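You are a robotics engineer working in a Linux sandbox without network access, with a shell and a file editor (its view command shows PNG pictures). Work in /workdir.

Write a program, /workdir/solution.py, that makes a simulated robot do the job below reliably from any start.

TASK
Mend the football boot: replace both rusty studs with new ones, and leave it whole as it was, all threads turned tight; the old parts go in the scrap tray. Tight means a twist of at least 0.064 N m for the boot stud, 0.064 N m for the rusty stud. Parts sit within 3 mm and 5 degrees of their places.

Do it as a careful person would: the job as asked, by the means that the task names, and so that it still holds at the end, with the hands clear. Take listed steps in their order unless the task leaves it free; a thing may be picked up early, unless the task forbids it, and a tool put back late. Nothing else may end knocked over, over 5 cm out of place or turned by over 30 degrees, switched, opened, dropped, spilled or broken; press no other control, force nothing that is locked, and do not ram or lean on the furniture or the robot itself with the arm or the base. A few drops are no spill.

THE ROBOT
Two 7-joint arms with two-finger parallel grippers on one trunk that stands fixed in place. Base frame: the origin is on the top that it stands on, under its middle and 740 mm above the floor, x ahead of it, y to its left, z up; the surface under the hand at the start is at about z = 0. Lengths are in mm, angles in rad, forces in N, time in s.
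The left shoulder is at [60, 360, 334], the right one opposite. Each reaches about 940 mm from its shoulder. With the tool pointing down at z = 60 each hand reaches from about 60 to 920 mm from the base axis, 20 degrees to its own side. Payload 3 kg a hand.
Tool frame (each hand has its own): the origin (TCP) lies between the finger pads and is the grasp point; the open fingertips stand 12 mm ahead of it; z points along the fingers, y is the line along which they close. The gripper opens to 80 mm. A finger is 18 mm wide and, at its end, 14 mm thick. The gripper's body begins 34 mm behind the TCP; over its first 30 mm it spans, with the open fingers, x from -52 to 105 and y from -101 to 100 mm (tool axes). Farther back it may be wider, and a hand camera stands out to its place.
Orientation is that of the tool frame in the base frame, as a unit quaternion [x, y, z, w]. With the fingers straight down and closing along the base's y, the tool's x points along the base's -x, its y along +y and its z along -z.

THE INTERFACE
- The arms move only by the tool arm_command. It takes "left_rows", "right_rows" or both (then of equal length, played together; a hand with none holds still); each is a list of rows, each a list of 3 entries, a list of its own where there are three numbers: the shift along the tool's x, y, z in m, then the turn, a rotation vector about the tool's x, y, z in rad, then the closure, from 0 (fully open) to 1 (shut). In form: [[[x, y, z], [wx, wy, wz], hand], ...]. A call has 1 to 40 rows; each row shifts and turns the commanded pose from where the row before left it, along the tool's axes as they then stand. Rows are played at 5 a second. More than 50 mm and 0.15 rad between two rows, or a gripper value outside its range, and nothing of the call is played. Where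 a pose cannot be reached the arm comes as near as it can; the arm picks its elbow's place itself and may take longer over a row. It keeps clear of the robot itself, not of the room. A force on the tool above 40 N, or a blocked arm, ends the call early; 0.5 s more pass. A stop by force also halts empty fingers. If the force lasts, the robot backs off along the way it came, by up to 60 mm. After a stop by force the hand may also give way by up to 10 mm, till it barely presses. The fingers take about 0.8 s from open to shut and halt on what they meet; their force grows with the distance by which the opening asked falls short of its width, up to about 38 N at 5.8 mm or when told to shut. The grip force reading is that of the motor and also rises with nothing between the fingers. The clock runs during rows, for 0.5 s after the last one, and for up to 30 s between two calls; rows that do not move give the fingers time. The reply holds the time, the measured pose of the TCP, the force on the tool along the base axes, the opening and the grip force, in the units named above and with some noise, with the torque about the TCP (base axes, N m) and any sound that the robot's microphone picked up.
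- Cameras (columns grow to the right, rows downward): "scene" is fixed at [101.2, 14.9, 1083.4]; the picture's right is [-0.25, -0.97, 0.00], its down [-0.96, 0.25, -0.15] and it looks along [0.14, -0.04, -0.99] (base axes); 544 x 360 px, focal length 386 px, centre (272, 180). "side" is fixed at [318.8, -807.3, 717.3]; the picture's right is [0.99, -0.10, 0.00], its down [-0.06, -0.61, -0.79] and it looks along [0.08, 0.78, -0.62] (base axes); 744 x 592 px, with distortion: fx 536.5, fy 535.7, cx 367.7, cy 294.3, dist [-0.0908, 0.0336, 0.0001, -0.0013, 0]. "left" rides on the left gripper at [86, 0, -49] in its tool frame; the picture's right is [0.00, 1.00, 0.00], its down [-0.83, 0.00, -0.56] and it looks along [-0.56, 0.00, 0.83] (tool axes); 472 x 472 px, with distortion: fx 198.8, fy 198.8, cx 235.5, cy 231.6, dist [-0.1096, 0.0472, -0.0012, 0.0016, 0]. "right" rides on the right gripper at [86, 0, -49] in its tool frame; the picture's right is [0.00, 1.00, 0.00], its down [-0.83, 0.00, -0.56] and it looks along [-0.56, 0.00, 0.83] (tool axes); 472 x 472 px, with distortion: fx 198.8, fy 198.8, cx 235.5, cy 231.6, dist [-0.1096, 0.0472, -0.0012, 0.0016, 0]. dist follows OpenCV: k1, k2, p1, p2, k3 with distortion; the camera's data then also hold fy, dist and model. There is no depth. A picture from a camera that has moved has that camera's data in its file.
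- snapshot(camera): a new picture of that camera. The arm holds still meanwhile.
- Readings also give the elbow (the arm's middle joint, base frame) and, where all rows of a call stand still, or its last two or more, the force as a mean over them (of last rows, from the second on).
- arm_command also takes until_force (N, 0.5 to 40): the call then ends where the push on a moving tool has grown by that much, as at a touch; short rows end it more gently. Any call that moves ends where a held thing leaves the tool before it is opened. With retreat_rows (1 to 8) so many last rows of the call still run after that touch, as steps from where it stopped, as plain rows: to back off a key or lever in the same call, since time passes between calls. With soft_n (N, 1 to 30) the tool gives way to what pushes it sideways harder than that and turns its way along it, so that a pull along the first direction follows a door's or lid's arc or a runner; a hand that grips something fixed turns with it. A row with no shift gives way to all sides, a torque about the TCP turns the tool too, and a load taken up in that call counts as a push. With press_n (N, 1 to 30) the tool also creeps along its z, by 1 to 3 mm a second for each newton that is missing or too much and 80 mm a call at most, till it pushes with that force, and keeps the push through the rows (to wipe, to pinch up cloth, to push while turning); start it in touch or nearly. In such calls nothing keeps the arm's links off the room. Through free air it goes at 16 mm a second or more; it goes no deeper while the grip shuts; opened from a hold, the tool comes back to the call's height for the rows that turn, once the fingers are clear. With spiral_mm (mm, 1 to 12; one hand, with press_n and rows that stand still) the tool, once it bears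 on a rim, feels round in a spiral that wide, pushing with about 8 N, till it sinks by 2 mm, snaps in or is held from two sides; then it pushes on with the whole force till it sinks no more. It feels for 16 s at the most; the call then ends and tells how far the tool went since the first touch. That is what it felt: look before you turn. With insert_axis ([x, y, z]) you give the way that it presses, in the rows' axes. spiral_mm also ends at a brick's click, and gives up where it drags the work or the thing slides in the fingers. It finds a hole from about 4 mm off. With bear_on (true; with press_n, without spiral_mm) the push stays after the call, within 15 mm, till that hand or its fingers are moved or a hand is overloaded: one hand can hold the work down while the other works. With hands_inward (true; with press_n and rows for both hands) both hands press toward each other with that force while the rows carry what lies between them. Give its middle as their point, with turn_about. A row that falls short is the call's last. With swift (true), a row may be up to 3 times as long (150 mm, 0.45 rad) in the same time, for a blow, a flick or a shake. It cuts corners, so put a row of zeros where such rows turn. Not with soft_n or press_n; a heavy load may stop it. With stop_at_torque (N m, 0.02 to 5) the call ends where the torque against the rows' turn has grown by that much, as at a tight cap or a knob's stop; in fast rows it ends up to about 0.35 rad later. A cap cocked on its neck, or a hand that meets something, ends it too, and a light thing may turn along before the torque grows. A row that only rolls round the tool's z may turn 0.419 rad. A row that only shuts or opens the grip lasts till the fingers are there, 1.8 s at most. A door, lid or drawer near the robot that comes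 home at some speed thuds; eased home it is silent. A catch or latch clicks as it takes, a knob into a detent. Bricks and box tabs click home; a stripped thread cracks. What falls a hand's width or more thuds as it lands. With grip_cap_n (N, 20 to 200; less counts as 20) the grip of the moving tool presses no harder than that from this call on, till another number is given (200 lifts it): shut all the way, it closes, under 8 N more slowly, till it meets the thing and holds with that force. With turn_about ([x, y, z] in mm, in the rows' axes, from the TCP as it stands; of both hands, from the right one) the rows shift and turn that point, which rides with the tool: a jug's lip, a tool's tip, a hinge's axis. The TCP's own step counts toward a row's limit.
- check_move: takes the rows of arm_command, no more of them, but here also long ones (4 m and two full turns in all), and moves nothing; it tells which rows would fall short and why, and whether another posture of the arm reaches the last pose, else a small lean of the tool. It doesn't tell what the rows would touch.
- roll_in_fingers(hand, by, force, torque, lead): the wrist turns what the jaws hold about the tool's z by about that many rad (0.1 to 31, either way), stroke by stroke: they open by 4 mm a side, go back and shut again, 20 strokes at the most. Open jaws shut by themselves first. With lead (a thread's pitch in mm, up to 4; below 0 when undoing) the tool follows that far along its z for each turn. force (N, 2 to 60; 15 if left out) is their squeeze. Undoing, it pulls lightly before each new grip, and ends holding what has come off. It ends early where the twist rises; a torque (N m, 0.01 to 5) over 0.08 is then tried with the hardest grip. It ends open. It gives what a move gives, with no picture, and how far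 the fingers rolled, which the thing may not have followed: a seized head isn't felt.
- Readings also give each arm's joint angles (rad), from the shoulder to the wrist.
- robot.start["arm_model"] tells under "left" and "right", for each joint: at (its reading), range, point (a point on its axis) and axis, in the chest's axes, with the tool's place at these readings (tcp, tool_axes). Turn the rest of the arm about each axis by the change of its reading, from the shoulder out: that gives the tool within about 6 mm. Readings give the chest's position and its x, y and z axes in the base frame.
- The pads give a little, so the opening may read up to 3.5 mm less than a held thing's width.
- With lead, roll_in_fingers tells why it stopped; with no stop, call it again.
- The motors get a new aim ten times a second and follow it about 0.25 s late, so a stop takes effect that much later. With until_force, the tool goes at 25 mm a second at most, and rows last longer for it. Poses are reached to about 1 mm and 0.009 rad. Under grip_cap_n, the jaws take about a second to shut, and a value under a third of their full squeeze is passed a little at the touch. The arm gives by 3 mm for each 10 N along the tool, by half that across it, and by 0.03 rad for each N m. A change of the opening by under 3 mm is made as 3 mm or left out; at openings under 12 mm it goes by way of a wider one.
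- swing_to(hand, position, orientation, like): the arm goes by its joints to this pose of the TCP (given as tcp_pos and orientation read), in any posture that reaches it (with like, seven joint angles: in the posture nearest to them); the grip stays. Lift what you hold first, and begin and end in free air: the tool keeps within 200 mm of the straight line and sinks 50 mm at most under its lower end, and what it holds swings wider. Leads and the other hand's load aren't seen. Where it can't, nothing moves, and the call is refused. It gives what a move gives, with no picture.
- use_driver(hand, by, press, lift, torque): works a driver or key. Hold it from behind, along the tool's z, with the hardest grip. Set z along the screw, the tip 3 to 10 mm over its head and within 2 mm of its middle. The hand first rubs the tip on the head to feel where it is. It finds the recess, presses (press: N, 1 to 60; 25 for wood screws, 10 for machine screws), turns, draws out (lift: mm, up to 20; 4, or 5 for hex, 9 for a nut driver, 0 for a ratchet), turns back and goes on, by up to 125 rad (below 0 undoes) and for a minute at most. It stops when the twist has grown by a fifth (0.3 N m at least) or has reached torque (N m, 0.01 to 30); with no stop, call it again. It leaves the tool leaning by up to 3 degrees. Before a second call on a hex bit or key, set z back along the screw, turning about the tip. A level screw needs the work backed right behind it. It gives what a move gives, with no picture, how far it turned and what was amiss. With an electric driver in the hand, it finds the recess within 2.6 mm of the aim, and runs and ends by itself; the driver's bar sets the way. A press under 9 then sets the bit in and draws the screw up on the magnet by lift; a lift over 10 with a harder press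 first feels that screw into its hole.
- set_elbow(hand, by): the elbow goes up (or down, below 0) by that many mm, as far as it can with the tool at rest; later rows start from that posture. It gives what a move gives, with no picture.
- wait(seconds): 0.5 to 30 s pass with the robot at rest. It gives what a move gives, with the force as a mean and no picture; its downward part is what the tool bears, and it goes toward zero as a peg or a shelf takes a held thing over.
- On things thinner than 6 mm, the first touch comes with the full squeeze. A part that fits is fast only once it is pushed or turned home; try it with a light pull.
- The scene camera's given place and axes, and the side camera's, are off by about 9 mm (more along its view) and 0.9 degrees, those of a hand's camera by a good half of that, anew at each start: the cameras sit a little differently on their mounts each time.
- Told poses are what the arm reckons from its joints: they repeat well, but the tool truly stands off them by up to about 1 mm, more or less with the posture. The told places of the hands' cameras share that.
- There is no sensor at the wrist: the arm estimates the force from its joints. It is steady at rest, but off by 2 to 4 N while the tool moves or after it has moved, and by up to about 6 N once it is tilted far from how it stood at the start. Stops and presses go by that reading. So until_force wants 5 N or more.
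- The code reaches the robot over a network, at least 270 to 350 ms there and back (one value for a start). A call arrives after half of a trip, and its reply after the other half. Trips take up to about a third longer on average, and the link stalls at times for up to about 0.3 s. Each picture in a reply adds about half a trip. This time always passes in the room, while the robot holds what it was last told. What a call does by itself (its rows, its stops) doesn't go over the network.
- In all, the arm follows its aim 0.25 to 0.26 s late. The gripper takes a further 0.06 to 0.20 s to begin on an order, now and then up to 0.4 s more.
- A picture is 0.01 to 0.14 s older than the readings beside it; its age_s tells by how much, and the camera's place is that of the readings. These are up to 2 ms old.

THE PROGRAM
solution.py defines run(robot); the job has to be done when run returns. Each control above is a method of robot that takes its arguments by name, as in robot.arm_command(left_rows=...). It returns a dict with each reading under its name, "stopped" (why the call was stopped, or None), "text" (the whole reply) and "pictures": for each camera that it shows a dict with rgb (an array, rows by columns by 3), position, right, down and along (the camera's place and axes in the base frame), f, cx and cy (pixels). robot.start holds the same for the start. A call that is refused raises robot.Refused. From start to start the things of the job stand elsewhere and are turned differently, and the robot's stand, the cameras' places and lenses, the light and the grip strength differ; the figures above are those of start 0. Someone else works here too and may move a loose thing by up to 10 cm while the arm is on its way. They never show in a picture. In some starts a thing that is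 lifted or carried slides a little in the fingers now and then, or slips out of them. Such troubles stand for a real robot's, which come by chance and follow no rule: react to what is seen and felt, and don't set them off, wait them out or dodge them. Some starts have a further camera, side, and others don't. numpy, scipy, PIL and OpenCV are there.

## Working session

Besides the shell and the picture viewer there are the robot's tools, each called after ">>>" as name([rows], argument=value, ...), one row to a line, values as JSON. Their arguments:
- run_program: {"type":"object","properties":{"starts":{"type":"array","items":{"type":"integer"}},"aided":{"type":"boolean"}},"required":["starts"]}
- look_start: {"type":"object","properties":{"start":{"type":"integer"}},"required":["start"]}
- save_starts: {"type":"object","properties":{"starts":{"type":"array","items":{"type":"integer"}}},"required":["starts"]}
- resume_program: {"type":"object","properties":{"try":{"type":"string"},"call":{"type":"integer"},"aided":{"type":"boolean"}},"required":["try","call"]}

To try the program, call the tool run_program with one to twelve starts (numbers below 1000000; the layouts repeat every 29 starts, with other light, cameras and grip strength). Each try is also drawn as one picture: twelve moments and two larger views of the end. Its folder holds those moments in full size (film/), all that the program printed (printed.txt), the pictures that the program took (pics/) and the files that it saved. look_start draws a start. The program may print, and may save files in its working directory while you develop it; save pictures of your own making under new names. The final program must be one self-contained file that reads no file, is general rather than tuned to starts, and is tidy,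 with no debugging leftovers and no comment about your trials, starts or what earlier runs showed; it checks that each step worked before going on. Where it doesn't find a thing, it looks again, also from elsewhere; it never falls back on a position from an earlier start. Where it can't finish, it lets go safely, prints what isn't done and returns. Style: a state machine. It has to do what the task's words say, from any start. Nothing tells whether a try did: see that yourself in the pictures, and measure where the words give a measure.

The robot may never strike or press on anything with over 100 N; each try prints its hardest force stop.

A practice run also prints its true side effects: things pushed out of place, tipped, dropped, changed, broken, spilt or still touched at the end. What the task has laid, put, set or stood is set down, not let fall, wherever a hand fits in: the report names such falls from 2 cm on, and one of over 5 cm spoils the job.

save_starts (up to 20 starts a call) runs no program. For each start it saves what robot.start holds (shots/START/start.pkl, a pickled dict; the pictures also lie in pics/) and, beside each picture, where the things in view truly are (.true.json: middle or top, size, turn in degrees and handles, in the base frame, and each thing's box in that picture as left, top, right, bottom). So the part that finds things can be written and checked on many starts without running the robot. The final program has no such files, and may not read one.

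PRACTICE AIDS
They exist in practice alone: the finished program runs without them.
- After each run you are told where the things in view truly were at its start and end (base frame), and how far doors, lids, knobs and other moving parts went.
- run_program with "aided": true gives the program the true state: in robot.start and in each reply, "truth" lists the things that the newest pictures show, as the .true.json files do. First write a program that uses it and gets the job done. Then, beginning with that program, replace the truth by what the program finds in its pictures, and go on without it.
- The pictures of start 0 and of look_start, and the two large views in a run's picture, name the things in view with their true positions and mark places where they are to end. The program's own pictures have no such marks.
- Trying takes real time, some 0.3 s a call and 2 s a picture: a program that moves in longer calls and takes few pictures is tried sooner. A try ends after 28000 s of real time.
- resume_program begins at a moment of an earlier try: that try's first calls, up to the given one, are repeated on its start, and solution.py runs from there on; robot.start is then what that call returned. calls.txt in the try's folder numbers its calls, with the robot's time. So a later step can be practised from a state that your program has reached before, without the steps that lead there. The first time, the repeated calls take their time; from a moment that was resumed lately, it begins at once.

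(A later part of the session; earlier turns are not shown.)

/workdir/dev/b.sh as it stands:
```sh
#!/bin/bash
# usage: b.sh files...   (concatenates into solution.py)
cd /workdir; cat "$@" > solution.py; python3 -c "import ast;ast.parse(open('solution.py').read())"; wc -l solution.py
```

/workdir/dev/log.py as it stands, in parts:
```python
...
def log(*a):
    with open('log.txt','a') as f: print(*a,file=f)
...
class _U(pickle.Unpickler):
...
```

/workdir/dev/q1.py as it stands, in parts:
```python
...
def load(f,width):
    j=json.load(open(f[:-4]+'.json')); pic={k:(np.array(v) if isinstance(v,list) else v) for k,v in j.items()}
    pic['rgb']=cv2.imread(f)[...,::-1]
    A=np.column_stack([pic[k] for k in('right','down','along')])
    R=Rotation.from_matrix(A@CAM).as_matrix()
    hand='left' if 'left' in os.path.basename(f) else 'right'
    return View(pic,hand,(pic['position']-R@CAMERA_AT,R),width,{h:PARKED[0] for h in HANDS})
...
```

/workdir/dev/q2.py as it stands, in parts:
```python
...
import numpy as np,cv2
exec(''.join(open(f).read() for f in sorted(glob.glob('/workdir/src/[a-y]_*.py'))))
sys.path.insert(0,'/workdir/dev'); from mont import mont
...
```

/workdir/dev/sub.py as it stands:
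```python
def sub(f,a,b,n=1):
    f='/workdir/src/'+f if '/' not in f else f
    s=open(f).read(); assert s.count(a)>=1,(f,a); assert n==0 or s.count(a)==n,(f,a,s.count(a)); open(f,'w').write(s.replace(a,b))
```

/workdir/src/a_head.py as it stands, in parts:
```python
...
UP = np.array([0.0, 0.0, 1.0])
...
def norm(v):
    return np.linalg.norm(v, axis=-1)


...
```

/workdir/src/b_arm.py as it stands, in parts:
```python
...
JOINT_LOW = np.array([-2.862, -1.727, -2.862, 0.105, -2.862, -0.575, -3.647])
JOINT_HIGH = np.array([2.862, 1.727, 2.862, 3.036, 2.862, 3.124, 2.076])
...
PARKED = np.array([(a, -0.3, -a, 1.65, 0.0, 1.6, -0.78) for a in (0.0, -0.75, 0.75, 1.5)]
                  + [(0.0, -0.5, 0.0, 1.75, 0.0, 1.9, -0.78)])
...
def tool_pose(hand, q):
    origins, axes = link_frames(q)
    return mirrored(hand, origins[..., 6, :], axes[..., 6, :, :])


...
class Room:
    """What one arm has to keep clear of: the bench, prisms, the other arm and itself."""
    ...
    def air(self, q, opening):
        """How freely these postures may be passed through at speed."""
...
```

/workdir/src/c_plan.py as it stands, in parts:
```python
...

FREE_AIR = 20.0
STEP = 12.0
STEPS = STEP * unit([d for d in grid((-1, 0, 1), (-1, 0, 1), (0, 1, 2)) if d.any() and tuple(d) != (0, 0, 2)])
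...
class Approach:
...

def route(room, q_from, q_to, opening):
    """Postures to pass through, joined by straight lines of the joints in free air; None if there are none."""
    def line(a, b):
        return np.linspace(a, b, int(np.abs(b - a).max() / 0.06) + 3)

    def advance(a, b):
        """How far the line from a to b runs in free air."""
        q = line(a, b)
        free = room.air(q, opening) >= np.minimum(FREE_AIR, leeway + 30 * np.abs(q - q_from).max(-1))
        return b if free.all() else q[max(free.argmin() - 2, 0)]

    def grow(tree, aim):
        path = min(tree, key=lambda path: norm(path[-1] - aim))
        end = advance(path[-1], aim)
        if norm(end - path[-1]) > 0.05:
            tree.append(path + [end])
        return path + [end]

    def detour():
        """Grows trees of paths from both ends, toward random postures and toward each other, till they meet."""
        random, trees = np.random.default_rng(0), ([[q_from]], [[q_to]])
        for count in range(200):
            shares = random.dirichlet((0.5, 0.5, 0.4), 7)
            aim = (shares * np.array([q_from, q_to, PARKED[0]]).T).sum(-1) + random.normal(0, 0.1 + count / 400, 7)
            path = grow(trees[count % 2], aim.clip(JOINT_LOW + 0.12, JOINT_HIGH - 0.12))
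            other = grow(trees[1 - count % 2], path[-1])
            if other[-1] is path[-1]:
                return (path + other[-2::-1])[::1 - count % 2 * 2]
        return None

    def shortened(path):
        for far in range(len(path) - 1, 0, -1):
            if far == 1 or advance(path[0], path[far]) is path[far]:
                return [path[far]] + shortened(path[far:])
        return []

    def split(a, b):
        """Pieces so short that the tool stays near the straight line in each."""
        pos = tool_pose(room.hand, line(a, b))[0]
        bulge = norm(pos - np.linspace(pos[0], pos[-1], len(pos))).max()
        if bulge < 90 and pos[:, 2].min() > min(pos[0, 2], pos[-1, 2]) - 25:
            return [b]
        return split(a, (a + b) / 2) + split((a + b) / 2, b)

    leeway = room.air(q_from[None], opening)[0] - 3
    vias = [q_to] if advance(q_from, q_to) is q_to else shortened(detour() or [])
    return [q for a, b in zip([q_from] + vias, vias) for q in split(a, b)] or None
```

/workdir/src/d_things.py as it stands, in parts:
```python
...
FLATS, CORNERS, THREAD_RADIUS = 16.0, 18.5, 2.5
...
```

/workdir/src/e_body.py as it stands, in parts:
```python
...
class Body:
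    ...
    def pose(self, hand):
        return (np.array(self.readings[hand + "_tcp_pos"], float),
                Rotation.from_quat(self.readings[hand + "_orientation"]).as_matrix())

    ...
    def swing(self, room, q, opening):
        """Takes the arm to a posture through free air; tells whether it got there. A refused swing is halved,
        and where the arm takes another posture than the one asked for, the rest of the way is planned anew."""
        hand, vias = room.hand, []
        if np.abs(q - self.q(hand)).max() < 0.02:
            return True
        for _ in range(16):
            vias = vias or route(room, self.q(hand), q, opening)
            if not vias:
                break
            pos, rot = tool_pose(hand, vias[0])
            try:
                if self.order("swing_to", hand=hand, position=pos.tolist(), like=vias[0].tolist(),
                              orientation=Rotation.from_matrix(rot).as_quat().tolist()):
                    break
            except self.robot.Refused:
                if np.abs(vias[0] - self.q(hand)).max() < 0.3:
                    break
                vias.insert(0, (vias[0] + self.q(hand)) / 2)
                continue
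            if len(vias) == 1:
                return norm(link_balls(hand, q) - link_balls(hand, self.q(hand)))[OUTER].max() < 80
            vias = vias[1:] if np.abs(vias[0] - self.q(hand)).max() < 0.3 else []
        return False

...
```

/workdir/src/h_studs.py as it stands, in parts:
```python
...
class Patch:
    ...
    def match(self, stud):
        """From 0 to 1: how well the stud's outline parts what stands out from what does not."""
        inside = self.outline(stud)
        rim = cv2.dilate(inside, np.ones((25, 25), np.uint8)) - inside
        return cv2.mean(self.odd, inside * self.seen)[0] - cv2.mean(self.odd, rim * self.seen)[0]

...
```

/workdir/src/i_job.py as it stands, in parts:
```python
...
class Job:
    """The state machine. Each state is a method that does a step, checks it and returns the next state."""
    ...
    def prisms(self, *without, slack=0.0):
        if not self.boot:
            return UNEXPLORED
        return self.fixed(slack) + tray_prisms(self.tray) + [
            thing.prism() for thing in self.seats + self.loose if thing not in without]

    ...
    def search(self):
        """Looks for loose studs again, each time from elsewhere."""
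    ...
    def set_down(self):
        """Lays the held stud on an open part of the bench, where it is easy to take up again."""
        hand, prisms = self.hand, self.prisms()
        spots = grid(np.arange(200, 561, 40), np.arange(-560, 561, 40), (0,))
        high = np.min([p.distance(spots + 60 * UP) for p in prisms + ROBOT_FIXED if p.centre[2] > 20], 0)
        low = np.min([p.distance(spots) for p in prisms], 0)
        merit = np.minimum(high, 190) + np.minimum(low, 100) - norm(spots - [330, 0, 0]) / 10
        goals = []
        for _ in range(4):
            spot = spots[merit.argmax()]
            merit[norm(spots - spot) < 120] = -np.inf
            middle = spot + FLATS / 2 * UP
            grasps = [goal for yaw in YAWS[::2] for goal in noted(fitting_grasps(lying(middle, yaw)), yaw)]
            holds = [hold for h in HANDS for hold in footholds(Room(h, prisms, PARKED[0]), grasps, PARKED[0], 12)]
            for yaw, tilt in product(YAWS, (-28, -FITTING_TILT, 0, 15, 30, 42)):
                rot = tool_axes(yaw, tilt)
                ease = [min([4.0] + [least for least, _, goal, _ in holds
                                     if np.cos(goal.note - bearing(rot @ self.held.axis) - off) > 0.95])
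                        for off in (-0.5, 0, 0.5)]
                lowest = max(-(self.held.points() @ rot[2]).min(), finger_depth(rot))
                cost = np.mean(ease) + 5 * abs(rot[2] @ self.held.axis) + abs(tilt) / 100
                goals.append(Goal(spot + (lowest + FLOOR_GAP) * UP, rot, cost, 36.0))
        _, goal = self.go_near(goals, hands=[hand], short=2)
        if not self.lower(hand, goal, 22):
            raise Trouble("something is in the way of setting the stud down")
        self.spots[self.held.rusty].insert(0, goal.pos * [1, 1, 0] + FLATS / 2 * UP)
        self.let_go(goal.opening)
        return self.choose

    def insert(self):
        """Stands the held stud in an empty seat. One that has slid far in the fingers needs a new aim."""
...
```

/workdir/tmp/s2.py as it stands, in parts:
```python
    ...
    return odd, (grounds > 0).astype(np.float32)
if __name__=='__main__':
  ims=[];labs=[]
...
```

View /workdir/start0/pics/000_side.png

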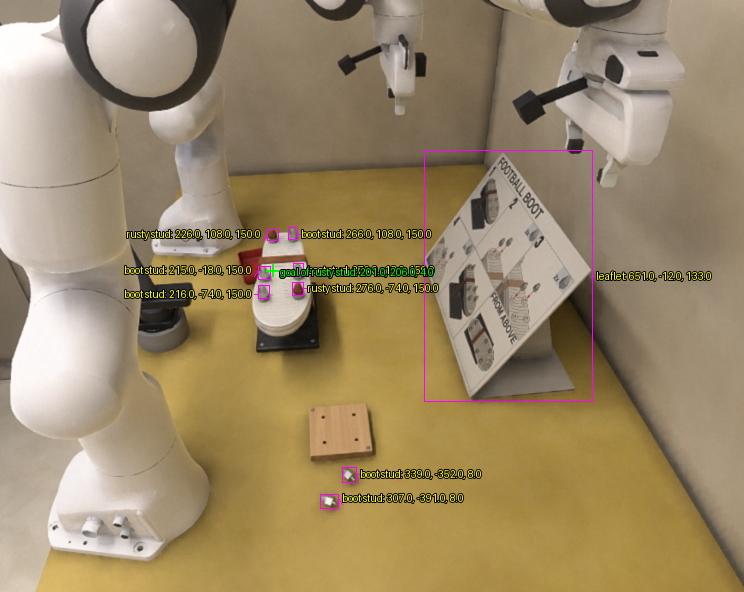

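>>> run_program(starts=[150,116,122,129], aided=true)

```text
start 150: the program ran to its end; ended at 1401 s after 266 calls; force stops 0; side effects: none; picture: runs/053_start150/film.png
truly, at the start (base frame, mm): boot stud middle [266.0, 108.0, 150.0], turned -90.0 degrees; boot stud middle [125.0, -35.0, 8.0], turned -9.0 degrees; boot stud middle [276.0, -18.0, 150.0], turned -90.0 degrees; boot stud middle [215.0, -18.0, 150.0], turned -90.0 degrees; boot stud middle [138.0, -112.0, 8.0], turned 34.0 degrees; boot stud middle [216.0, -74.0, 150.0], turned -90.0 degrees; rusty stud middle [226.0, 108.0, 150.0], turned -90.0 degrees; rusty stud middle [276.0, -74.0, 150.0], turned -90.0 degrees; scrap top [248.0, 274.0, 4.0], turned -76.0 degrees; leaflet middle [568.0, 136.0, 133.0], turned -104.0 degrees
truly, at the end (base frame, mm): boot stud middle [266.0, 108.0, 150.0], turned -90.0 degrees; boot stud middle [276.0, -74.0, 150.0], turned -91.0 degrees; boot stud middle [276.0, -18.0, 150.0], turned -90.0 degrees; boot stud middle [215.0, -18.0, 150.0], turned -90.0 degrees; boot stud middle [226.0, 108.0, 150.0], turned -31.0 degrees; boot stud middle [216.0, -74.0, 150.0], turned -90.0 degrees; rusty stud middle [256.0, 243.0, 17.0], turned -120.0 degrees; rusty stud middle [241.0, 298.0, 17.0], turned -120.0 degrees; scrap top [248.0, 276.0, 4.0], turned -76.0 degrees
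undone [] states 28

start 116: the program ran to its end; ended at 1231 s after 217 calls; force stops 0; side effects: none; picture: runs/053_start116/film.png
truly, at the start (base frame, mm): boot stud middle [266.0, 108.0, 150.0], turned -90.0 degrees; boot stud middle [307.0, -391.0, 8.0], turned -118.0 degrees; boot stud middle [276.0, -18.0, 150.0], turned -90.0 degrees; boot stud middle [215.0, -18.0, 150.0], turned -90.0 degrees; boot stud middle [339.0, -352.0, 8.0], turned -144.0 degrees; boot stud middle [216.0, -74.0, 150.0], turned -90.0 degrees; rusty stud middle [226.0, 108.0, 150.0], turned -90.0 degrees; rusty stud middle [276.0, -74.0, 150.0], turned -90.0 degrees; scrap top [200.0, 206.0, 4.0], turned -167.0 degrees; leaflet middle [651.0, -12.0, 133.0], turned -90.0 degrees
truly, at the end (base frame, mm): boot stud middle [266.0, 108.0, 150.0], turned -90.0 degrees; boot stud middle [276.0, -74.0, 150.0], turned -157.0 degrees; boot stud middle [276.0, -18.0, 150.0], turned -90.0 degrees; boot stud middle [215.0, -18.0, 150.0], turned -90.0 degrees; boot stud middle [226.0, 108.0, 150.0], turned -105.0 degrees; boot stud middle [216.0, -74.0, 150.0], turned -90.0 degrees; rusty stud middle [229.0, 210.0, 17.0], turned -150.0 degrees; rusty stud middle [172.0, 197.0, 17.0], turned 60.0 degrees; scrap top [201.0, 207.0, 4.0], turned -167.0 degrees
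undone [] states 22

start 122: the program ran to its end; ended at 1461 s after 327 calls; force stops 0; side effects: none; picture: runs/053_start122/film.png
truly, at the start (base frame, mm): boot stud middle [216.0, 108.0, 150.0], turned -90.0 degrees; boot stud middle [247.0, 81.0, 20.0], turned 53.0 degrees; boot stud middle [226.0, -18.0, 150.0], turned -90.0 degrees; boot stud middle [165.0, -18.0, 150.0], turned -90.0 degrees; boot stud middle [364.0, -266.0, 8.0], turned 151.0 degrees; boot stud middle [166.0, -74.0, 150.0], turned -90.0 degrees; rusty stud middle [176.0, 108.0, 150.0], turned -90.0 degrees; rusty stud middle [226.0, -74.0, 150.0], turned -90.0 degrees; scrap top [350.0, 258.0, 4.0], turned -89.0 degrees; leaflet middle [528.0, 91.0, 133.0], turned -93.0 degrees
truly, at the end (base frame, mm): boot stud middle [216.0, 108.0, 150.0], turned -90.0 degrees; boot stud middle [226.0, -74.0, 150.0], turned 0.0 degrees; boot stud middle [226.0, -18.0, 150.0], turned -90.0 degrees; boot stud middle [165.0, -18.0, 150.0], turned -90.0 degrees; boot stud middle [176.0, 108.0, 150.0], turned 178.0 degrees; boot stud middle [166.0, -74.0, 150.0], turned -90.0 degrees; rusty stud middle [352.0, 280.0, 17.0], turned 150.0 degrees; rusty stud middle [366.0, 256.0, 12.0], turned -94.0 degrees; scrap top [350.0, 259.0, 4.0], turned -89.0 degrees
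undone [] states 35

start 129: the program ran to its end; ended at 1685 s after 440 calls; force stops 0; side effects: none; picture: runs/053_start129/film.png
truly, at the start (base frame, mm): boot stud middle [266.0, 108.0, 150.0], turned -90.0 degrees; boot stud middle [239.0, -341.0, 8.0], turned 14.0 degrees; boot stud middle [276.0, -18.0, 150.0], turned -90.0 degrees; boot stud middle [215.0, -18.0, 150.0], turned -90.0 degrees; boot stud middle [141.0, -76.0, 8.0], turned -10.0 degrees; boot stud middle [216.0, -74.0, 150.0], turned -90.0 degrees; rusty stud middle [226.0, 108.0, 150.0], turned -90.0 degrees; rusty stud middle [276.0, -74.0, 150.0], turned -90.0 degrees; scrap top [262.0, 337.0, 4.0], turned -57.0 degrees; leaflet middle [599.0, 26.0, 133.0], turned -77.0 degrees; scrap tray middle [262.0, 337.0, 14.0], turned -57.0 degrees
truly, at the end (base frame, mm): boot stud middle [266.0, 108.0, 150.0], turned -90.0 degrees; boot stud middle [226.0, 108.0, 150.0], turned -85.0 degrees; boot stud middle [276.0, -18.0, 150.0], turned -90.0 degrees; boot stud middle [215.0, -18.0, 150.0], turned -90.0 degrees; boot stud middle [276.0, -74.0, 150.0], turned 111.0 degrees; boot stud middle [216.0, -74.0, 150.0], turned -90.0 degrees; rusty stud middle [253.0, 355.0, 17.0], turned -150.0 degrees; rusty stud middle [283.0, 309.0, 17.0], turned 180.0 degrees; scrap top [263.0, 339.0, 4.0], turned -57.0 degrees
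TROUBLE insert 280 the left hand has lost its stud
TROUBLE pick 362 the right hand has lost its stud
undone [] states 45
```

```bash
cd /workdir; dev/b.sh src/*.py; for d in runs/053_*; do echo == $d; grep -n -B4 "^TROUBLE" $d/log.txt | grep -v "^--" | sed -e 's/ q \[.*//; s/stopped: the held.*/LEFT/' | cut -c1-170; done
```

```text
1846 solution.py
== runs/053_start116
== runs/053_start122
== runs/053_start129
341-## insert call 277 t1199
342-[278] t1202 swing r   -> [527.9, -360.0, 638.4] w 30.2 F [0.6, 1.8, -0.5] dq 0.02
343-[279] t1204 swing l   -> [661.7, 397.5, 251.0] w 17.0 F [0.8, -1.0, -0.5] dq 0.06
344-[280] t1206 swing l   -> [633.6, 358.4, 284.9] w 0.0 F [0.6, 0.2, 0.5] dq 1.40 heard: thud stopped (left hand): the held thing left the tool; the commanded pose is no
345:TROUBLE the left hand has lost its stud
446-  fit 0.51 [357. 288.   8.] ax [1.  0.2 0. ]  err [ 0.8 -0.9  0. ] tool [ 1.2  0.2 -0.1] ang 37
447-[360] t1361 arm_c r 15 {'until_force': 8} -> [356.2, 288.9, 19.5] w 28.6 F [0.6, -1.1, -0.6] 
448-[361] t1363 arm_c r 1  -> [356.2, 289.4, 20.4] w 19.7 F [0.0, -0.2, 0.9] 
449-[362] t1366 arm_c r 19 {'until_force': 15} -> [365.2, 279.6, 51.0] w 0.0 F [0.9, 0.6, -2.1]  stopped in row 11 (right hand): the held thing left the tool; the command
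450:TROUBLE the right hand has lost its stud
== runs/053_start150
```

```bash
cd /workdir; cat > tmp/c1.py <<'EOF'
import re,glob,numpy as np
np.set_printoptions(precision=0,suppress=True,linewidth=220)
rows=[]
for f in sorted(glob.glob('runs/04[4-7]_*/log.txt')+glob.glob('runs/053_*/log.txt')):
    state=None;last={};cur=None
    for l in open(f):
        if l.startswith('##'):
            if cur and len(cur[2])>1: rows.append(cur)
            state=l.split()[1]; cur=[f.split('/')[1],state,[],0] if state in('insert','set_down','discard') else None
        m=re.match(r'\[\d+\] t(\d+) (\w+) ([lr]) .*?-> (\[.*?\]) w ([\d.]+)',l)
        if m:
            p=np.array(eval(m[4])); h=m[3]; w=float(m[5])
            if cur is not None and m[2]=='swing' and w<25.5:
                if not cur[2]: cur[2].append(last.get(h,p))
                cur[2].append(p); d=re.search(r'dq ([\d.]+)',l); cur[3]=max(cur[3],float(d[1]) if d else 0)
            last[h]=p
for s in('discard','insert','set_down'):
    R=[r for r in rows if r[1]==s]
    L=[np.linalg.norm(np.diff(r[2],axis=0),axis=1).sum() for r in R]; Z=[np.max(np.array(r[2])[:,2]) for r in R]; X=[np.max(np.array(r[2])[:,0]) for r in R]
    q=[10,50,75,90,100]
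    print(s,len(R),'len',np.percentile(L,q),'maxz',np.percentile(Z,q),'maxx',np.percentile(X,q),'swings',np.percentile([len(r[2])-1 for r in R],q))
for r in sorted(rows,key=lambda r:-np.linalg.norm(np.diff(r[2],axis=0),axis=1).sum())[:22]: print(r[0],r[1],'dq%.1f'%r[3],*r[2])
print(len(set(r[0] for r in rows)),'runs')
EOF
python3 tmp/c1.py; grep -h "TROUBLE" -B2 runs/04[0-7]_*/log.txt | grep -c "left the tool"; for f in $(grep -l "left the tool" runs/0[345]*/log.txt); do grep -B1 "left the tool" $f | grep -v "^--" | sed -e 's/ F \[.*dq/ dq/; s/ F \[.*//; s/stopped.*//; s/{.*}//' | cut -c1-80 | paste - - | sed "s|^|${f:5:12} |"; done | cut -c1-190
```

```text
discard 32 len [ 272.  390.  540. 1272. 1491.] maxz [205. 212. 294. 408. 818.] maxx [279. 388. 464. 636. 679.] swings [1. 2. 2. 3. 4.]
insert 49 len [ 188.  660.  955. 1050. 1306.] maxz [209. 312. 468. 498. 601.] maxx [276. 490. 595. 625. 691.] swings [1. 2. 3. 4. 4.]
set_down 19 len [ 168.  601. 1290. 1658. 1787.] maxz [ 77. 207. 561. 647. 741.] maxx [386. 481. 598. 658. 672.] swings [1. 2. 4. 4. 5.]
047_start101 set_down dq0.0 [ 551. -402.  596.] [ 528. -360.  638.] [  82. -125.  172.] [ 454. -142.  471.] [440. 240.  65.]
053_start150 set_down dq0.0 [159. -22. 170.] [311. 156. 410.] [430. 152. 741.] [465. -52. 421.] [ 281. -283.  251.] [ 480. -280.   76.]
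053_start129 set_down dq0.1 [ 237. -340.   75.] [564. -98. 391.] [529. 272. 681.] [639. 348. 360.] [520. 440.  77.]
053_start116 discard dq0.1 [271. -75. 206.] [372.  66. 502.] [457.  -5. 818.] [346. 224. 468.] [175. 197. 129.]
047_start102 set_down dq0.1 [ 154. -110.  143.] [540.  23. 321.] [669. 419. 567.] [440. 479.  67.]
047_start101 discard dq0.3 [ 277. -123.  206.] [566. 130. 251.] [636. 505. 324.] [551. 287. 159.] [282. 236.  82.]
047_start107 discard dq0.2 [ 272. -176.  206.] [557.  17. 281.] [679. 298. 369.] [326. 196.  55.] [167. 144. 104.]
047_start113 insert dq0.1 [558. 360.  74.] [669. 331. 310.] [591. 273. 601.] [472. -11. 380.] [ 180. -129.  208.]
053_start129 set_down dq0.2 [ 594. -407.  492.] [ 551. -403.  597.] [ 541. -394.  615.] [516.   1. 410.] [613. 402. 363.] [521. 440.  80.]
047_start113 set_down dq0.0 [ 320. -322.   72.] [672. -90. 501.] [663. 138. 342.] [648. 352. 168.] [560. 360.  75.]
047_start104 discard dq0.0 [226. 157. 206.] [502.  97. 354.] [ 668. -102.  556.] [356. 223. 117.]
047_start95 set_down dq0.0 [ 117. -115.  134.] [ 143. -146.  157.] [ 357. -200.  515.] [584.  42. 285.] [559. 360.  77.]
053_start116 discard dq0.3 [228. 108. 206.] [ 652. -187.  412.] [481.  89. 254.] [212. 200. 133.]
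053_start122 set_down dq0.2 [280.  90. 163.] [530.  -3. 333.] [ 656. -226.  556.] [ 438. -360.   68.]
047_start111 insert dq0.1 [ 314. -232.  108.] [603.  46. 596.] [ 278. -130.  218.] [ 276. -124.  206.] [ 282. -130.  206.]
047_start102 insert dq0.1 [456. 484.  70.] [641. 475. 244.] [691. 348. 498.] [528. 108. 300.] [279.  21. 218.]
047_start97 insert dq0.1 [ 250. -334.   68.] [592.  -2. 495.] [279. -80. 219.]
053_start129 insert dq0.3 [520. 447.  74.] [658. 330. 270.] [426. 231. 500.] [279. -80. 219.]
053_start116 insert dq0.0 [ 303. -390.  110.] [601.  32. 468.] [280. -80. 220.]
047_start111 discard dq0.2 [227.  58. 206.] [633. -77. 498.] [418. 138.  81.]
047_start109 insert dq0.0 [ 359. -348.   71.] [595. -16. 494.] [280. -79. 218.]
053_start116 insert dq0.0 [ 341. -349.   73.] [586. -27. 492.] [277. -81. 219.]
16 runs
1
034_start58/ ## discard call 36 t232	[37] t236 swing r   -> [308.7, 108.2, 290.8] w 0.0 dq 0.09 heard: thud, thud 
034_start58/ [215] t769 arm_c l 13  -> [279.2, -79.6, 173.1] w 10.3	[216] t770 arm_c l 12  -> [281.7, -76.9, 178.6] w 0.0
034_start58/ TROUBLE there is no way to get there	[455] t1223 swing l   -> [410.5, -21.9, 182.9] w 0.0 dq 0.42 heard: thud 
035_start62/ [406] t1482 arm_c l 16  -> [314.8, -397.6, 73.5] w 17.2	[407] t1488 arm_c l 27  -> [314.0, -398.5, 55.8] w 0.0
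035_start67/ [177] t884 swing r   -> [527.7, -360.1, 638.5] w 29.9 dq 0.03 q [ 0.03 -0.3  -0.	[178] t886 swing l   -> [514.6, 69.0, 332.4] w 0.0 dq 0.18 heard: thud 
035_start67/ [439] t1947 swing l   -> [439.5, 439.2, 76.3] w 15.0 dq 0.00 stops so far: 1, th	[441] t1951 arm_c l 12  -> [440.4, 439.9, 29.1] w 0.0
035_start67/ [509] t2073 swing l   -> [650.4, 266.5, 371.9] w 17.0 dq 0.08 stops so far: 1, t	[510] t2075 swing l   -> [579.2, 81.7, 303.6] w 0.0 dq 0.52 heard: thud stops so
035_start67/ [585] t2263 arm_c l 9  -> [675.2, 352.5, 188.0] w 23.6	[586] t2268 arm_c l 40  -> [689.5, 338.3, 94.6] w 0.0
035_start67/ ## insert call 684 t2480	[685] t2483 swing l   -> [536.1, 450.1, 184.0] w 0.0 dq 0.62 heard: thud stops s
035_start71/ ## set_down call 219 t886	[220] t890 swing l   -> [390.5, 54.8, 245.1] w 0.0 dq 0.03 heard: thud stops so 
036_start60/ [252] t1287 swing r   -> [551.6, -317.7, 596.1] w 36.2 dq 0.05 q [-0.7  -0.28  0	[253] t1289 swing l   -> [530.3, 21.7, 306.4] w 0.0 dq 0.08 heard: thud, thud, t
036_start63/ ## set_down call 115 t691	[116] t694 swing l   -> [304.4, -209.5, 169.9] w 0.0 dq 0.79 heard: thud 
036_start67/ [155] t756 swing l   -> [508.2, 501.9, 197.2] w 17.0 dq 0.00 q [-0.53  0.18  0.2	[156] t757 swing l   -> [511.6, 491.5, 241.3] w 0.0 dq 0.87 heard: thud 
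036_start67/ ## set_down call 337 t1409	[338] t1412 swing r   -> [489.6, 121.9, 250.6] w 0.0 dq 0.35 heard: thud, thud 
044_start63/ [1] t663 swing l   -> [255.4, -92.9, 235.8] w 0.0 dq 0.15 heard: thud 	
047_start98/ [227] t1031 arm_c l 19  -> [379.0, -319.7, 15.4] w 14.2	[229] t1033 arm_c l 21  -> [381.1, -321.9, 16.0] w 8.3
051_start120 [318] swing_to REFUSED it found no way there; nothing moved	[319] t1072 swing r   -> [617.0, -434.6, 205.3] w 0.0 dq 0.39 heard: thud stops 
051_start123 [71] t314 arm_c r 22  -> [236.9, 84.1, 212.4] w 23.2	[72] t317 swing r   -> [252.3, -45.7, 215.9] w 0.0 dq 0.06 heard: thud 
053_start129 [279] t1204 swing l   -> [661.7, 397.5, 251.0] w 17.0 dq 0.06 q [-0.21  0.28  0.	[280] t1206 swing l   -> [633.6, 358.4, 284.9] w 0.0 dq 1.40 heard: thud 
053_start129 [361] t1363 arm_c r 1  -> [356.2, 289.4, 20.4] w 19.7	[362] t1366 arm_c r 19  -> [365.2, 279.6, 51.0] w 0.0
```

```bash
cd /workdir; cat > tmp/c2.py <<'EOF'
exec(''.join(open(f).read() for f in sorted(__import__('glob').glob('/workdir/src/[a-y]_*.py')))+open('/workdir/dev/log.py').read())
import re,glob,os,types
def queries(pats=('runs/047_*/log.txt','runs/053_*/log.txt')):
    for f in sorted(sum((glob.glob(p) for p in pats),[])):
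        lastq={};cur=None
        for l in list(open(f))+['## end call 0']:
            if l.startswith('##'):
                if cur and 'to' in cur and cur['from'] is not None: yield cur
                s=l.split(); cur=None
                if s[1] in('insert','set_down','discard'):
                    a,b,_=_U(open(os.path.dirname(f)+'/j%03d.pkl'%int(s[3]),'rb')).load()
                    job=Job.__new__(Job); job.__dict__.update(a); h=job.hand
                    cur={'name':f[5:17]+' '+s[1],'hand':h,'job':job,'prisms':job.prisms(),'from':lastq.get(h[0]),'other':PARKED[0]}
            m=re.match(r'\[\d+\] t\d+ swing ([lr]) .* w ([\d.]+) .* q \[(.*)\]',l)
            if m:
                q=np.array(m[3].split(),float); lastq[m[1]]=q
                if cur and m[1]==cur['hand'][0] and float(m[2])<25.5 and 'done' not in cur: cur['to']=q; cur['other']=lastq.get('l' if m[1]=='r' else 'r',PARKED[0])
            elif cur and 'to' in cur and 'arm_c' in l: cur['done']=1
def stats(hand,path):
    P=np.vstack([tool_pose(hand,np.linspace(a,b,20))[0] for a,b in zip(path,path[1:])])
    return norm(np.diff(P,axis=0)).sum(),P[:,2].max(),P[:,0].max()
def tightened(room, path, opening):
    def lines(path):
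        return np.vstack([np.linspace(a, b, int(np.abs(b - a).max() / 0.06) + 3) for a, b in zip(path, path[1:])])
    def effort(paths):
        q = np.linspace(paths[:, :-1], paths[:, 1:], 7, axis=2).reshape(len(paths), -1, 7)
        pos = tool_pose(room.hand, q.reshape(-1, 7))[0].reshape(len(paths), -1, 3)
        way = norm(np.diff(pos, axis=1)) + 40 * norm(np.diff(q, axis=1))
        return (way * (1 + (np.clip(pos[:, 1:] - [420, np.inf, 220], 0, None) / 100).sum(-1))).sum(-1)
    def lack(part):
        q = lines(part)
        wanted = np.min([air + 30 * np.abs(q - end).max(-1) for end, air in ends], 0).clip(None, FREE_AIR + 15)
        return max((wanted - room.air(q, opening)).max(), 0)
    ends = [(q, room.air(q[None], opening)[0] - 3) for q in (path[0], path[-1])]
    path = np.array(path)
    while len(path) < NV:
        i = norm(np.diff(path, axis=0)).argmax()
        path = np.insert(path, i + 1, path[i:i + 2].mean(0), 0)
    random = np.random.default_rng(0)
    for count in range(IT):
        i = 1 + count % (len(path) - 2)
        parts = np.repeat(path[None, i - 1:i + 2], 60, 0)
        parts[1:, 1] += random.normal(0, 0.25, (59, 7)) * random.uniform(0.1, 1, (59, 1)) + random.uniform(0,.3,(59,1))*(parts[0,::2].mean(0)-path[i])
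        parts[1:, 1] = parts[1:, 1].clip(JOINT_LOW + 0.12, JOINT_HIGH - 0.12)
        efforts, allowed = effort(parts), lack(parts[0])
        for best in np.argsort(efforts)[[0,1,3,6]]:
            if efforts[best] < efforts[0] and lack(parts[best]) <= allowed:
                path[i] = parts[best, 1]
                break
    return list(path)
NV,IT=5,90
if __name__=='__main__':
  R=[]
  for n,c in enumerate(queries()):
    if n%2: continue
    room=Room(c['hand'],c['prisms'],c['other']); v=route(room,c['from'],c['to'],30.)
    if not v: print(c['name'],'no route'); continue
    t0=time.time(); p=tightened(room,[c['from']]+v,30.); a,b=stats(c['hand'],[c['from']]+v),stats(c['hand'],p); R.append(a+b+(time.time()-t0,))
    if a[0]>800: print(c['name'],np.round(a),np.round(b),len(p),'dq %.1f'%np.abs(c['from']-c['to']).max())
  print(len(R)); print(np.percentile(R,[25,50,75,90,100],axis=0).round())
EOF
OMP_NUM_THREADS=1 timeout 570 python3 tmp/c2.py
```

```text
047_start101 discard [1381.  320.  639.] [501. 207. 412.] 5 dq 2.3
047_start102 insert [1188.  496.  696.] [527. 217. 458.] 5 dq 2.1
047_start104 discard [1251.  572.  641.] [202. 212. 357.] 5 dq 1.4
047_start107 discard [1617.  528.  596.] [442. 225. 272.] 8 dq 2.6
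047_start109 insert [979. 476. 552.] [314. 220. 303.] 5 dq 1.9
047_start109 insert [1038.  495.  588.] [319. 219. 352.] 5 dq 1.8
047_start111 insert [1215.  598.  604.] [166. 222. 317.] 5 dq 2.9
047_start113 insert [1022.  506.  522.] [192. 206. 259.] 5 dq 3.3
047_start113 set_down [1307.  499.  684.] [1106.  341.  672.] 5 dq 1.0
047_start95/ insert [842. 318. 605.] [254. 207. 439.] 5 dq 1.9
047_start95/ set_down [1266.  513.  604.] [766. 220. 558.] 5 dq 0.8
047_start97/ insert [1088.  495.  585.] [305. 220. 288.] 5 dq 1.7
053_start116 insert [1027.  490.  584.] [317. 220. 343.] 5 dq 1.8
053_start116 insert [1077.  468.  598.] [335. 220. 305.] 5 dq 1.3
053_start122 set_down [1242.  557.  659.] [501. 164. 441.] 5 dq 0.7
053_start129 discard [888. 536. 378.] [287. 209. 266.] 5 dq 1.0
053_start129 insert [1088.  499.  663.] [678. 255. 520.] 5 dq 2.8
053_start129 set_down [1230.  412.  619.] [750. 222. 521.] 5 dq 1.5
053_start150 discard [1023.  467.  592.] [169. 211. 268.] 5 dq 0.9
053_start150 insert [988. 497. 611.] [325. 221. 481.] 5 dq 1.8
053_start150 set_down [1715.  740.  480.] [598. 283. 480.] 6 dq 0.7
50
[[ 406.  218.  392.  217.  207.  304.    1.]
 [ 622.  316.  484.  352.  218.  365.    1.]
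 [1068.  495.  595.  450.  221.  440.    2.]
 [1253.  529.  639.  546.  223.  485.    2.]
 [1715.  740.  696. 1106.  341.  672.    3.]]
```

```bash
cd /workdir; cp -r src src_bak7; cat > tmp/e.py <<'EOF'
exec(open('/workdir/dev/sub.py').read())
sub('c_plan.py','''def route(room, q_from, q_to, opening):
    """Postures to pass through, joined by straight lines of the joints in free air; None if there are none."""
    def line(a, b):
        return np.linspace(a, b, int(np.abs(b - a).max() / 0.06) + 3)

''','''def line(a, b):
    return np.linspace(a, b, int(np.abs(b - a).max() / 0.06) + 3)


def low_and_short(room, path, opening):
    """Bends a path of postures so that the tool goes low and by a short way, at no cost in room."""
    def effort(parts):
        q = np.linspace(parts[:, :-1], parts[:, 1:], 7, axis=2).reshape(len(parts), -1, 7)
        pos = tool_pose(room.hand, q.reshape(-1, 7))[0].reshape(len(parts), -1, 3)
        way = norm(np.diff(pos, axis=1)) + 40 * norm(np.diff(q, axis=1))
        return (way * (1 + np.clip(pos[:, 1:, 2] - CARRYING_Z, 0, None) / 100)).sum(-1)

    def lack(part):
        q = np.vstack([line(*part[:2]), line(*part[1:])])
        wanted = np.min([air + 30 * np.abs(q - end).max(-1) for end, air in ends], 0).clip(None, FREE_AIR + 15)
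        return (wanted - room.air(q, opening)).max(initial=0)

    ends = [(q, room.air(q[None], opening)[0] - 3) for q in (path[0], path[-1])]
    path, random = np.array(path), np.random.default_rng(0)
    while len(path) < min(1 + norm(path[-1] - path[0]) / 0.4, 5):
        longest = norm(np.diff(path, axis=0)).argmax()
        path = np.insert(path, longest + 1, path[longest:longest + 2].mean(0), 0)
    for i in list(range(1, len(path) - 1)) * 30:
        parts = np.repeat(path[None, i - 1:i + 2], 60, 0)
        changes = (random.uniform(0.03, 0.25, (59, 1)) * random.normal(size=(59, 7))
                   + random.uniform(0, 0.3, (59, 1)) * (parts[0, ::2].mean(0) - path[i]))
        parts[1:, 1] = (path[i] + changes).clip(JOINT_LOW + 0.12, JOINT_HIGH - 0.12)
        efforts, allowed = effort(parts), lack(parts[0])
        better = [best for best in np.argsort(efforts)[[0, 1, 3, 6]] if efforts[best] < efforts[0]]
        path[i] = next((parts[best, 1] for best in better if lack(parts[best]) <= allowed), path[i])
    return list(path)


def route(room, q_from, q_to, opening, carrying=False):
    """Postures to pass through, joined by straight lines of the joints in free air; None if there are none."""
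''')
sub('c_plan.py','''    return [q for a, b in zip([q_from] + vias, vias)''','''    if vias and carrying:
        vias = low_and_short(room, [q_from] + vias, opening)[1:]
    return [q for a, b in zip([q_from] + vias, vias)''')
sub('c_plan.py','FREE_AIR = 20.0\n','FREE_AIR, CARRYING_Z = 20.0, 210.0\n')
sub('e_body.py','route(room, self.q(hand), q, opening)','route(room, self.q(hand), q, opening, carrying=self.opening[hand] == 0)')
sub('e_body.py','for _ in range(16):','for _ in range(24):')
EOF
python3 tmp/e.py; awk 'length>120' src/*.py; cat > tmp/c3.py <<'EOF'
__name__='x'
exec(open('/workdir/tmp/c2.py').read())
R=[]
for n,c in enumerate(queries()):
    room=Room(c['hand'],c['prisms'],c['other']); v=route(room,c['from'],c['to'],30.)
    if not v: print(c['name'],'no route'); continue
    t0=time.time(); p=[c['from']]+route(room,c['from'],c['to'],30.,True); a,b=stats(c['hand'],[c['from']]+v),stats(c['hand'],p)
    air=lambda p:room.air(np.vstack([line(x,y) for x,y in zip(p,p[1:])]),30.).min()
    R.append(a+b+(time.time()-t0,len(p),air([c['from']]+v),air(p)))
    if b[0]>700 or b[1]>300: print(c['name'],np.round(a),np.round(b),len(p),'dq %.1f'%np.abs(c['from']-c['to']).max())
print(len(R)); print(np.percentile(R,[0,25,50,75,90,100],axis=0).round())
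EOF
OMP_NUM_THREADS=1 timeout 570 python3 tmp/c3.py; dev/b.sh src/[a-y]_*.py dev/log.py dev/drun.py
```

```text
047_start102 set_down [1537.  565.  675.] [1130.  369.  592.] 5 dq 1.3
047_start102 insert [1188.  496.  696.] [940. 380. 632.] 5 dq 2.1
047_start107 discard [1617.  528.  596.] [743. 237. 363.] 7 dq 2.6
047_start113 set_down [1307.  499.  684.] [1074.  341.  672.] 5 dq 1.0
047_start95/ set_down [1266.  513.  604.] [747. 219. 558.] 5 dq 0.8
053_start129 set_down [1693.  681.  639.] [1194.  401.  578.] 5 dq 1.1
053_start129 insert [1088.  499.  663.] [846. 405. 520.] 5 dq 2.8
053_start129 set_down [1230.  412.  619.] [1107.  412.  572.] 5 dq 1.5
100
[[  21.   70.  182.   21.   70.  174.    0.    3.   15.   15.]
 [ 282.  217.  327.  203.  207.  285.    1.    5.   27.   33.]
 [ 554.  288.  470.  322.  215.  365.    1.    5.   36.   35.]
 [ 981.  465.  584.  426.  220.  441.    2.    5.   38.   36.]
 [1231.  506.  637.  640.  234.  520.    3.    5.   40.   37.]
 [1715.  740.  696. 1194.  412.  672.    5.    7.   47.   47.]]
1967 solution.py
```

```bash
cd /workdir; cat > tmp/e.py <<'EOF'
exec(open('/workdir/dev/sub.py').read())
sub('i_job.py','''            middle = spot + FLATS / 2 * UP
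''','''            middle, way = spot + FLATS / 2 * UP, norm(spot - self.body.pose(hand)[0])
''')
sub('i_job.py','''+ abs(tilt) / 100
''','''+ abs(tilt) / 100 + way / 500
''')
EOF
python3 tmp/e.py; awk 'length>120' src/*.py; dev/b.sh src/[a-y]_*.py dev/log.py dev/drun.py
```

```text
1967 solution.py
```

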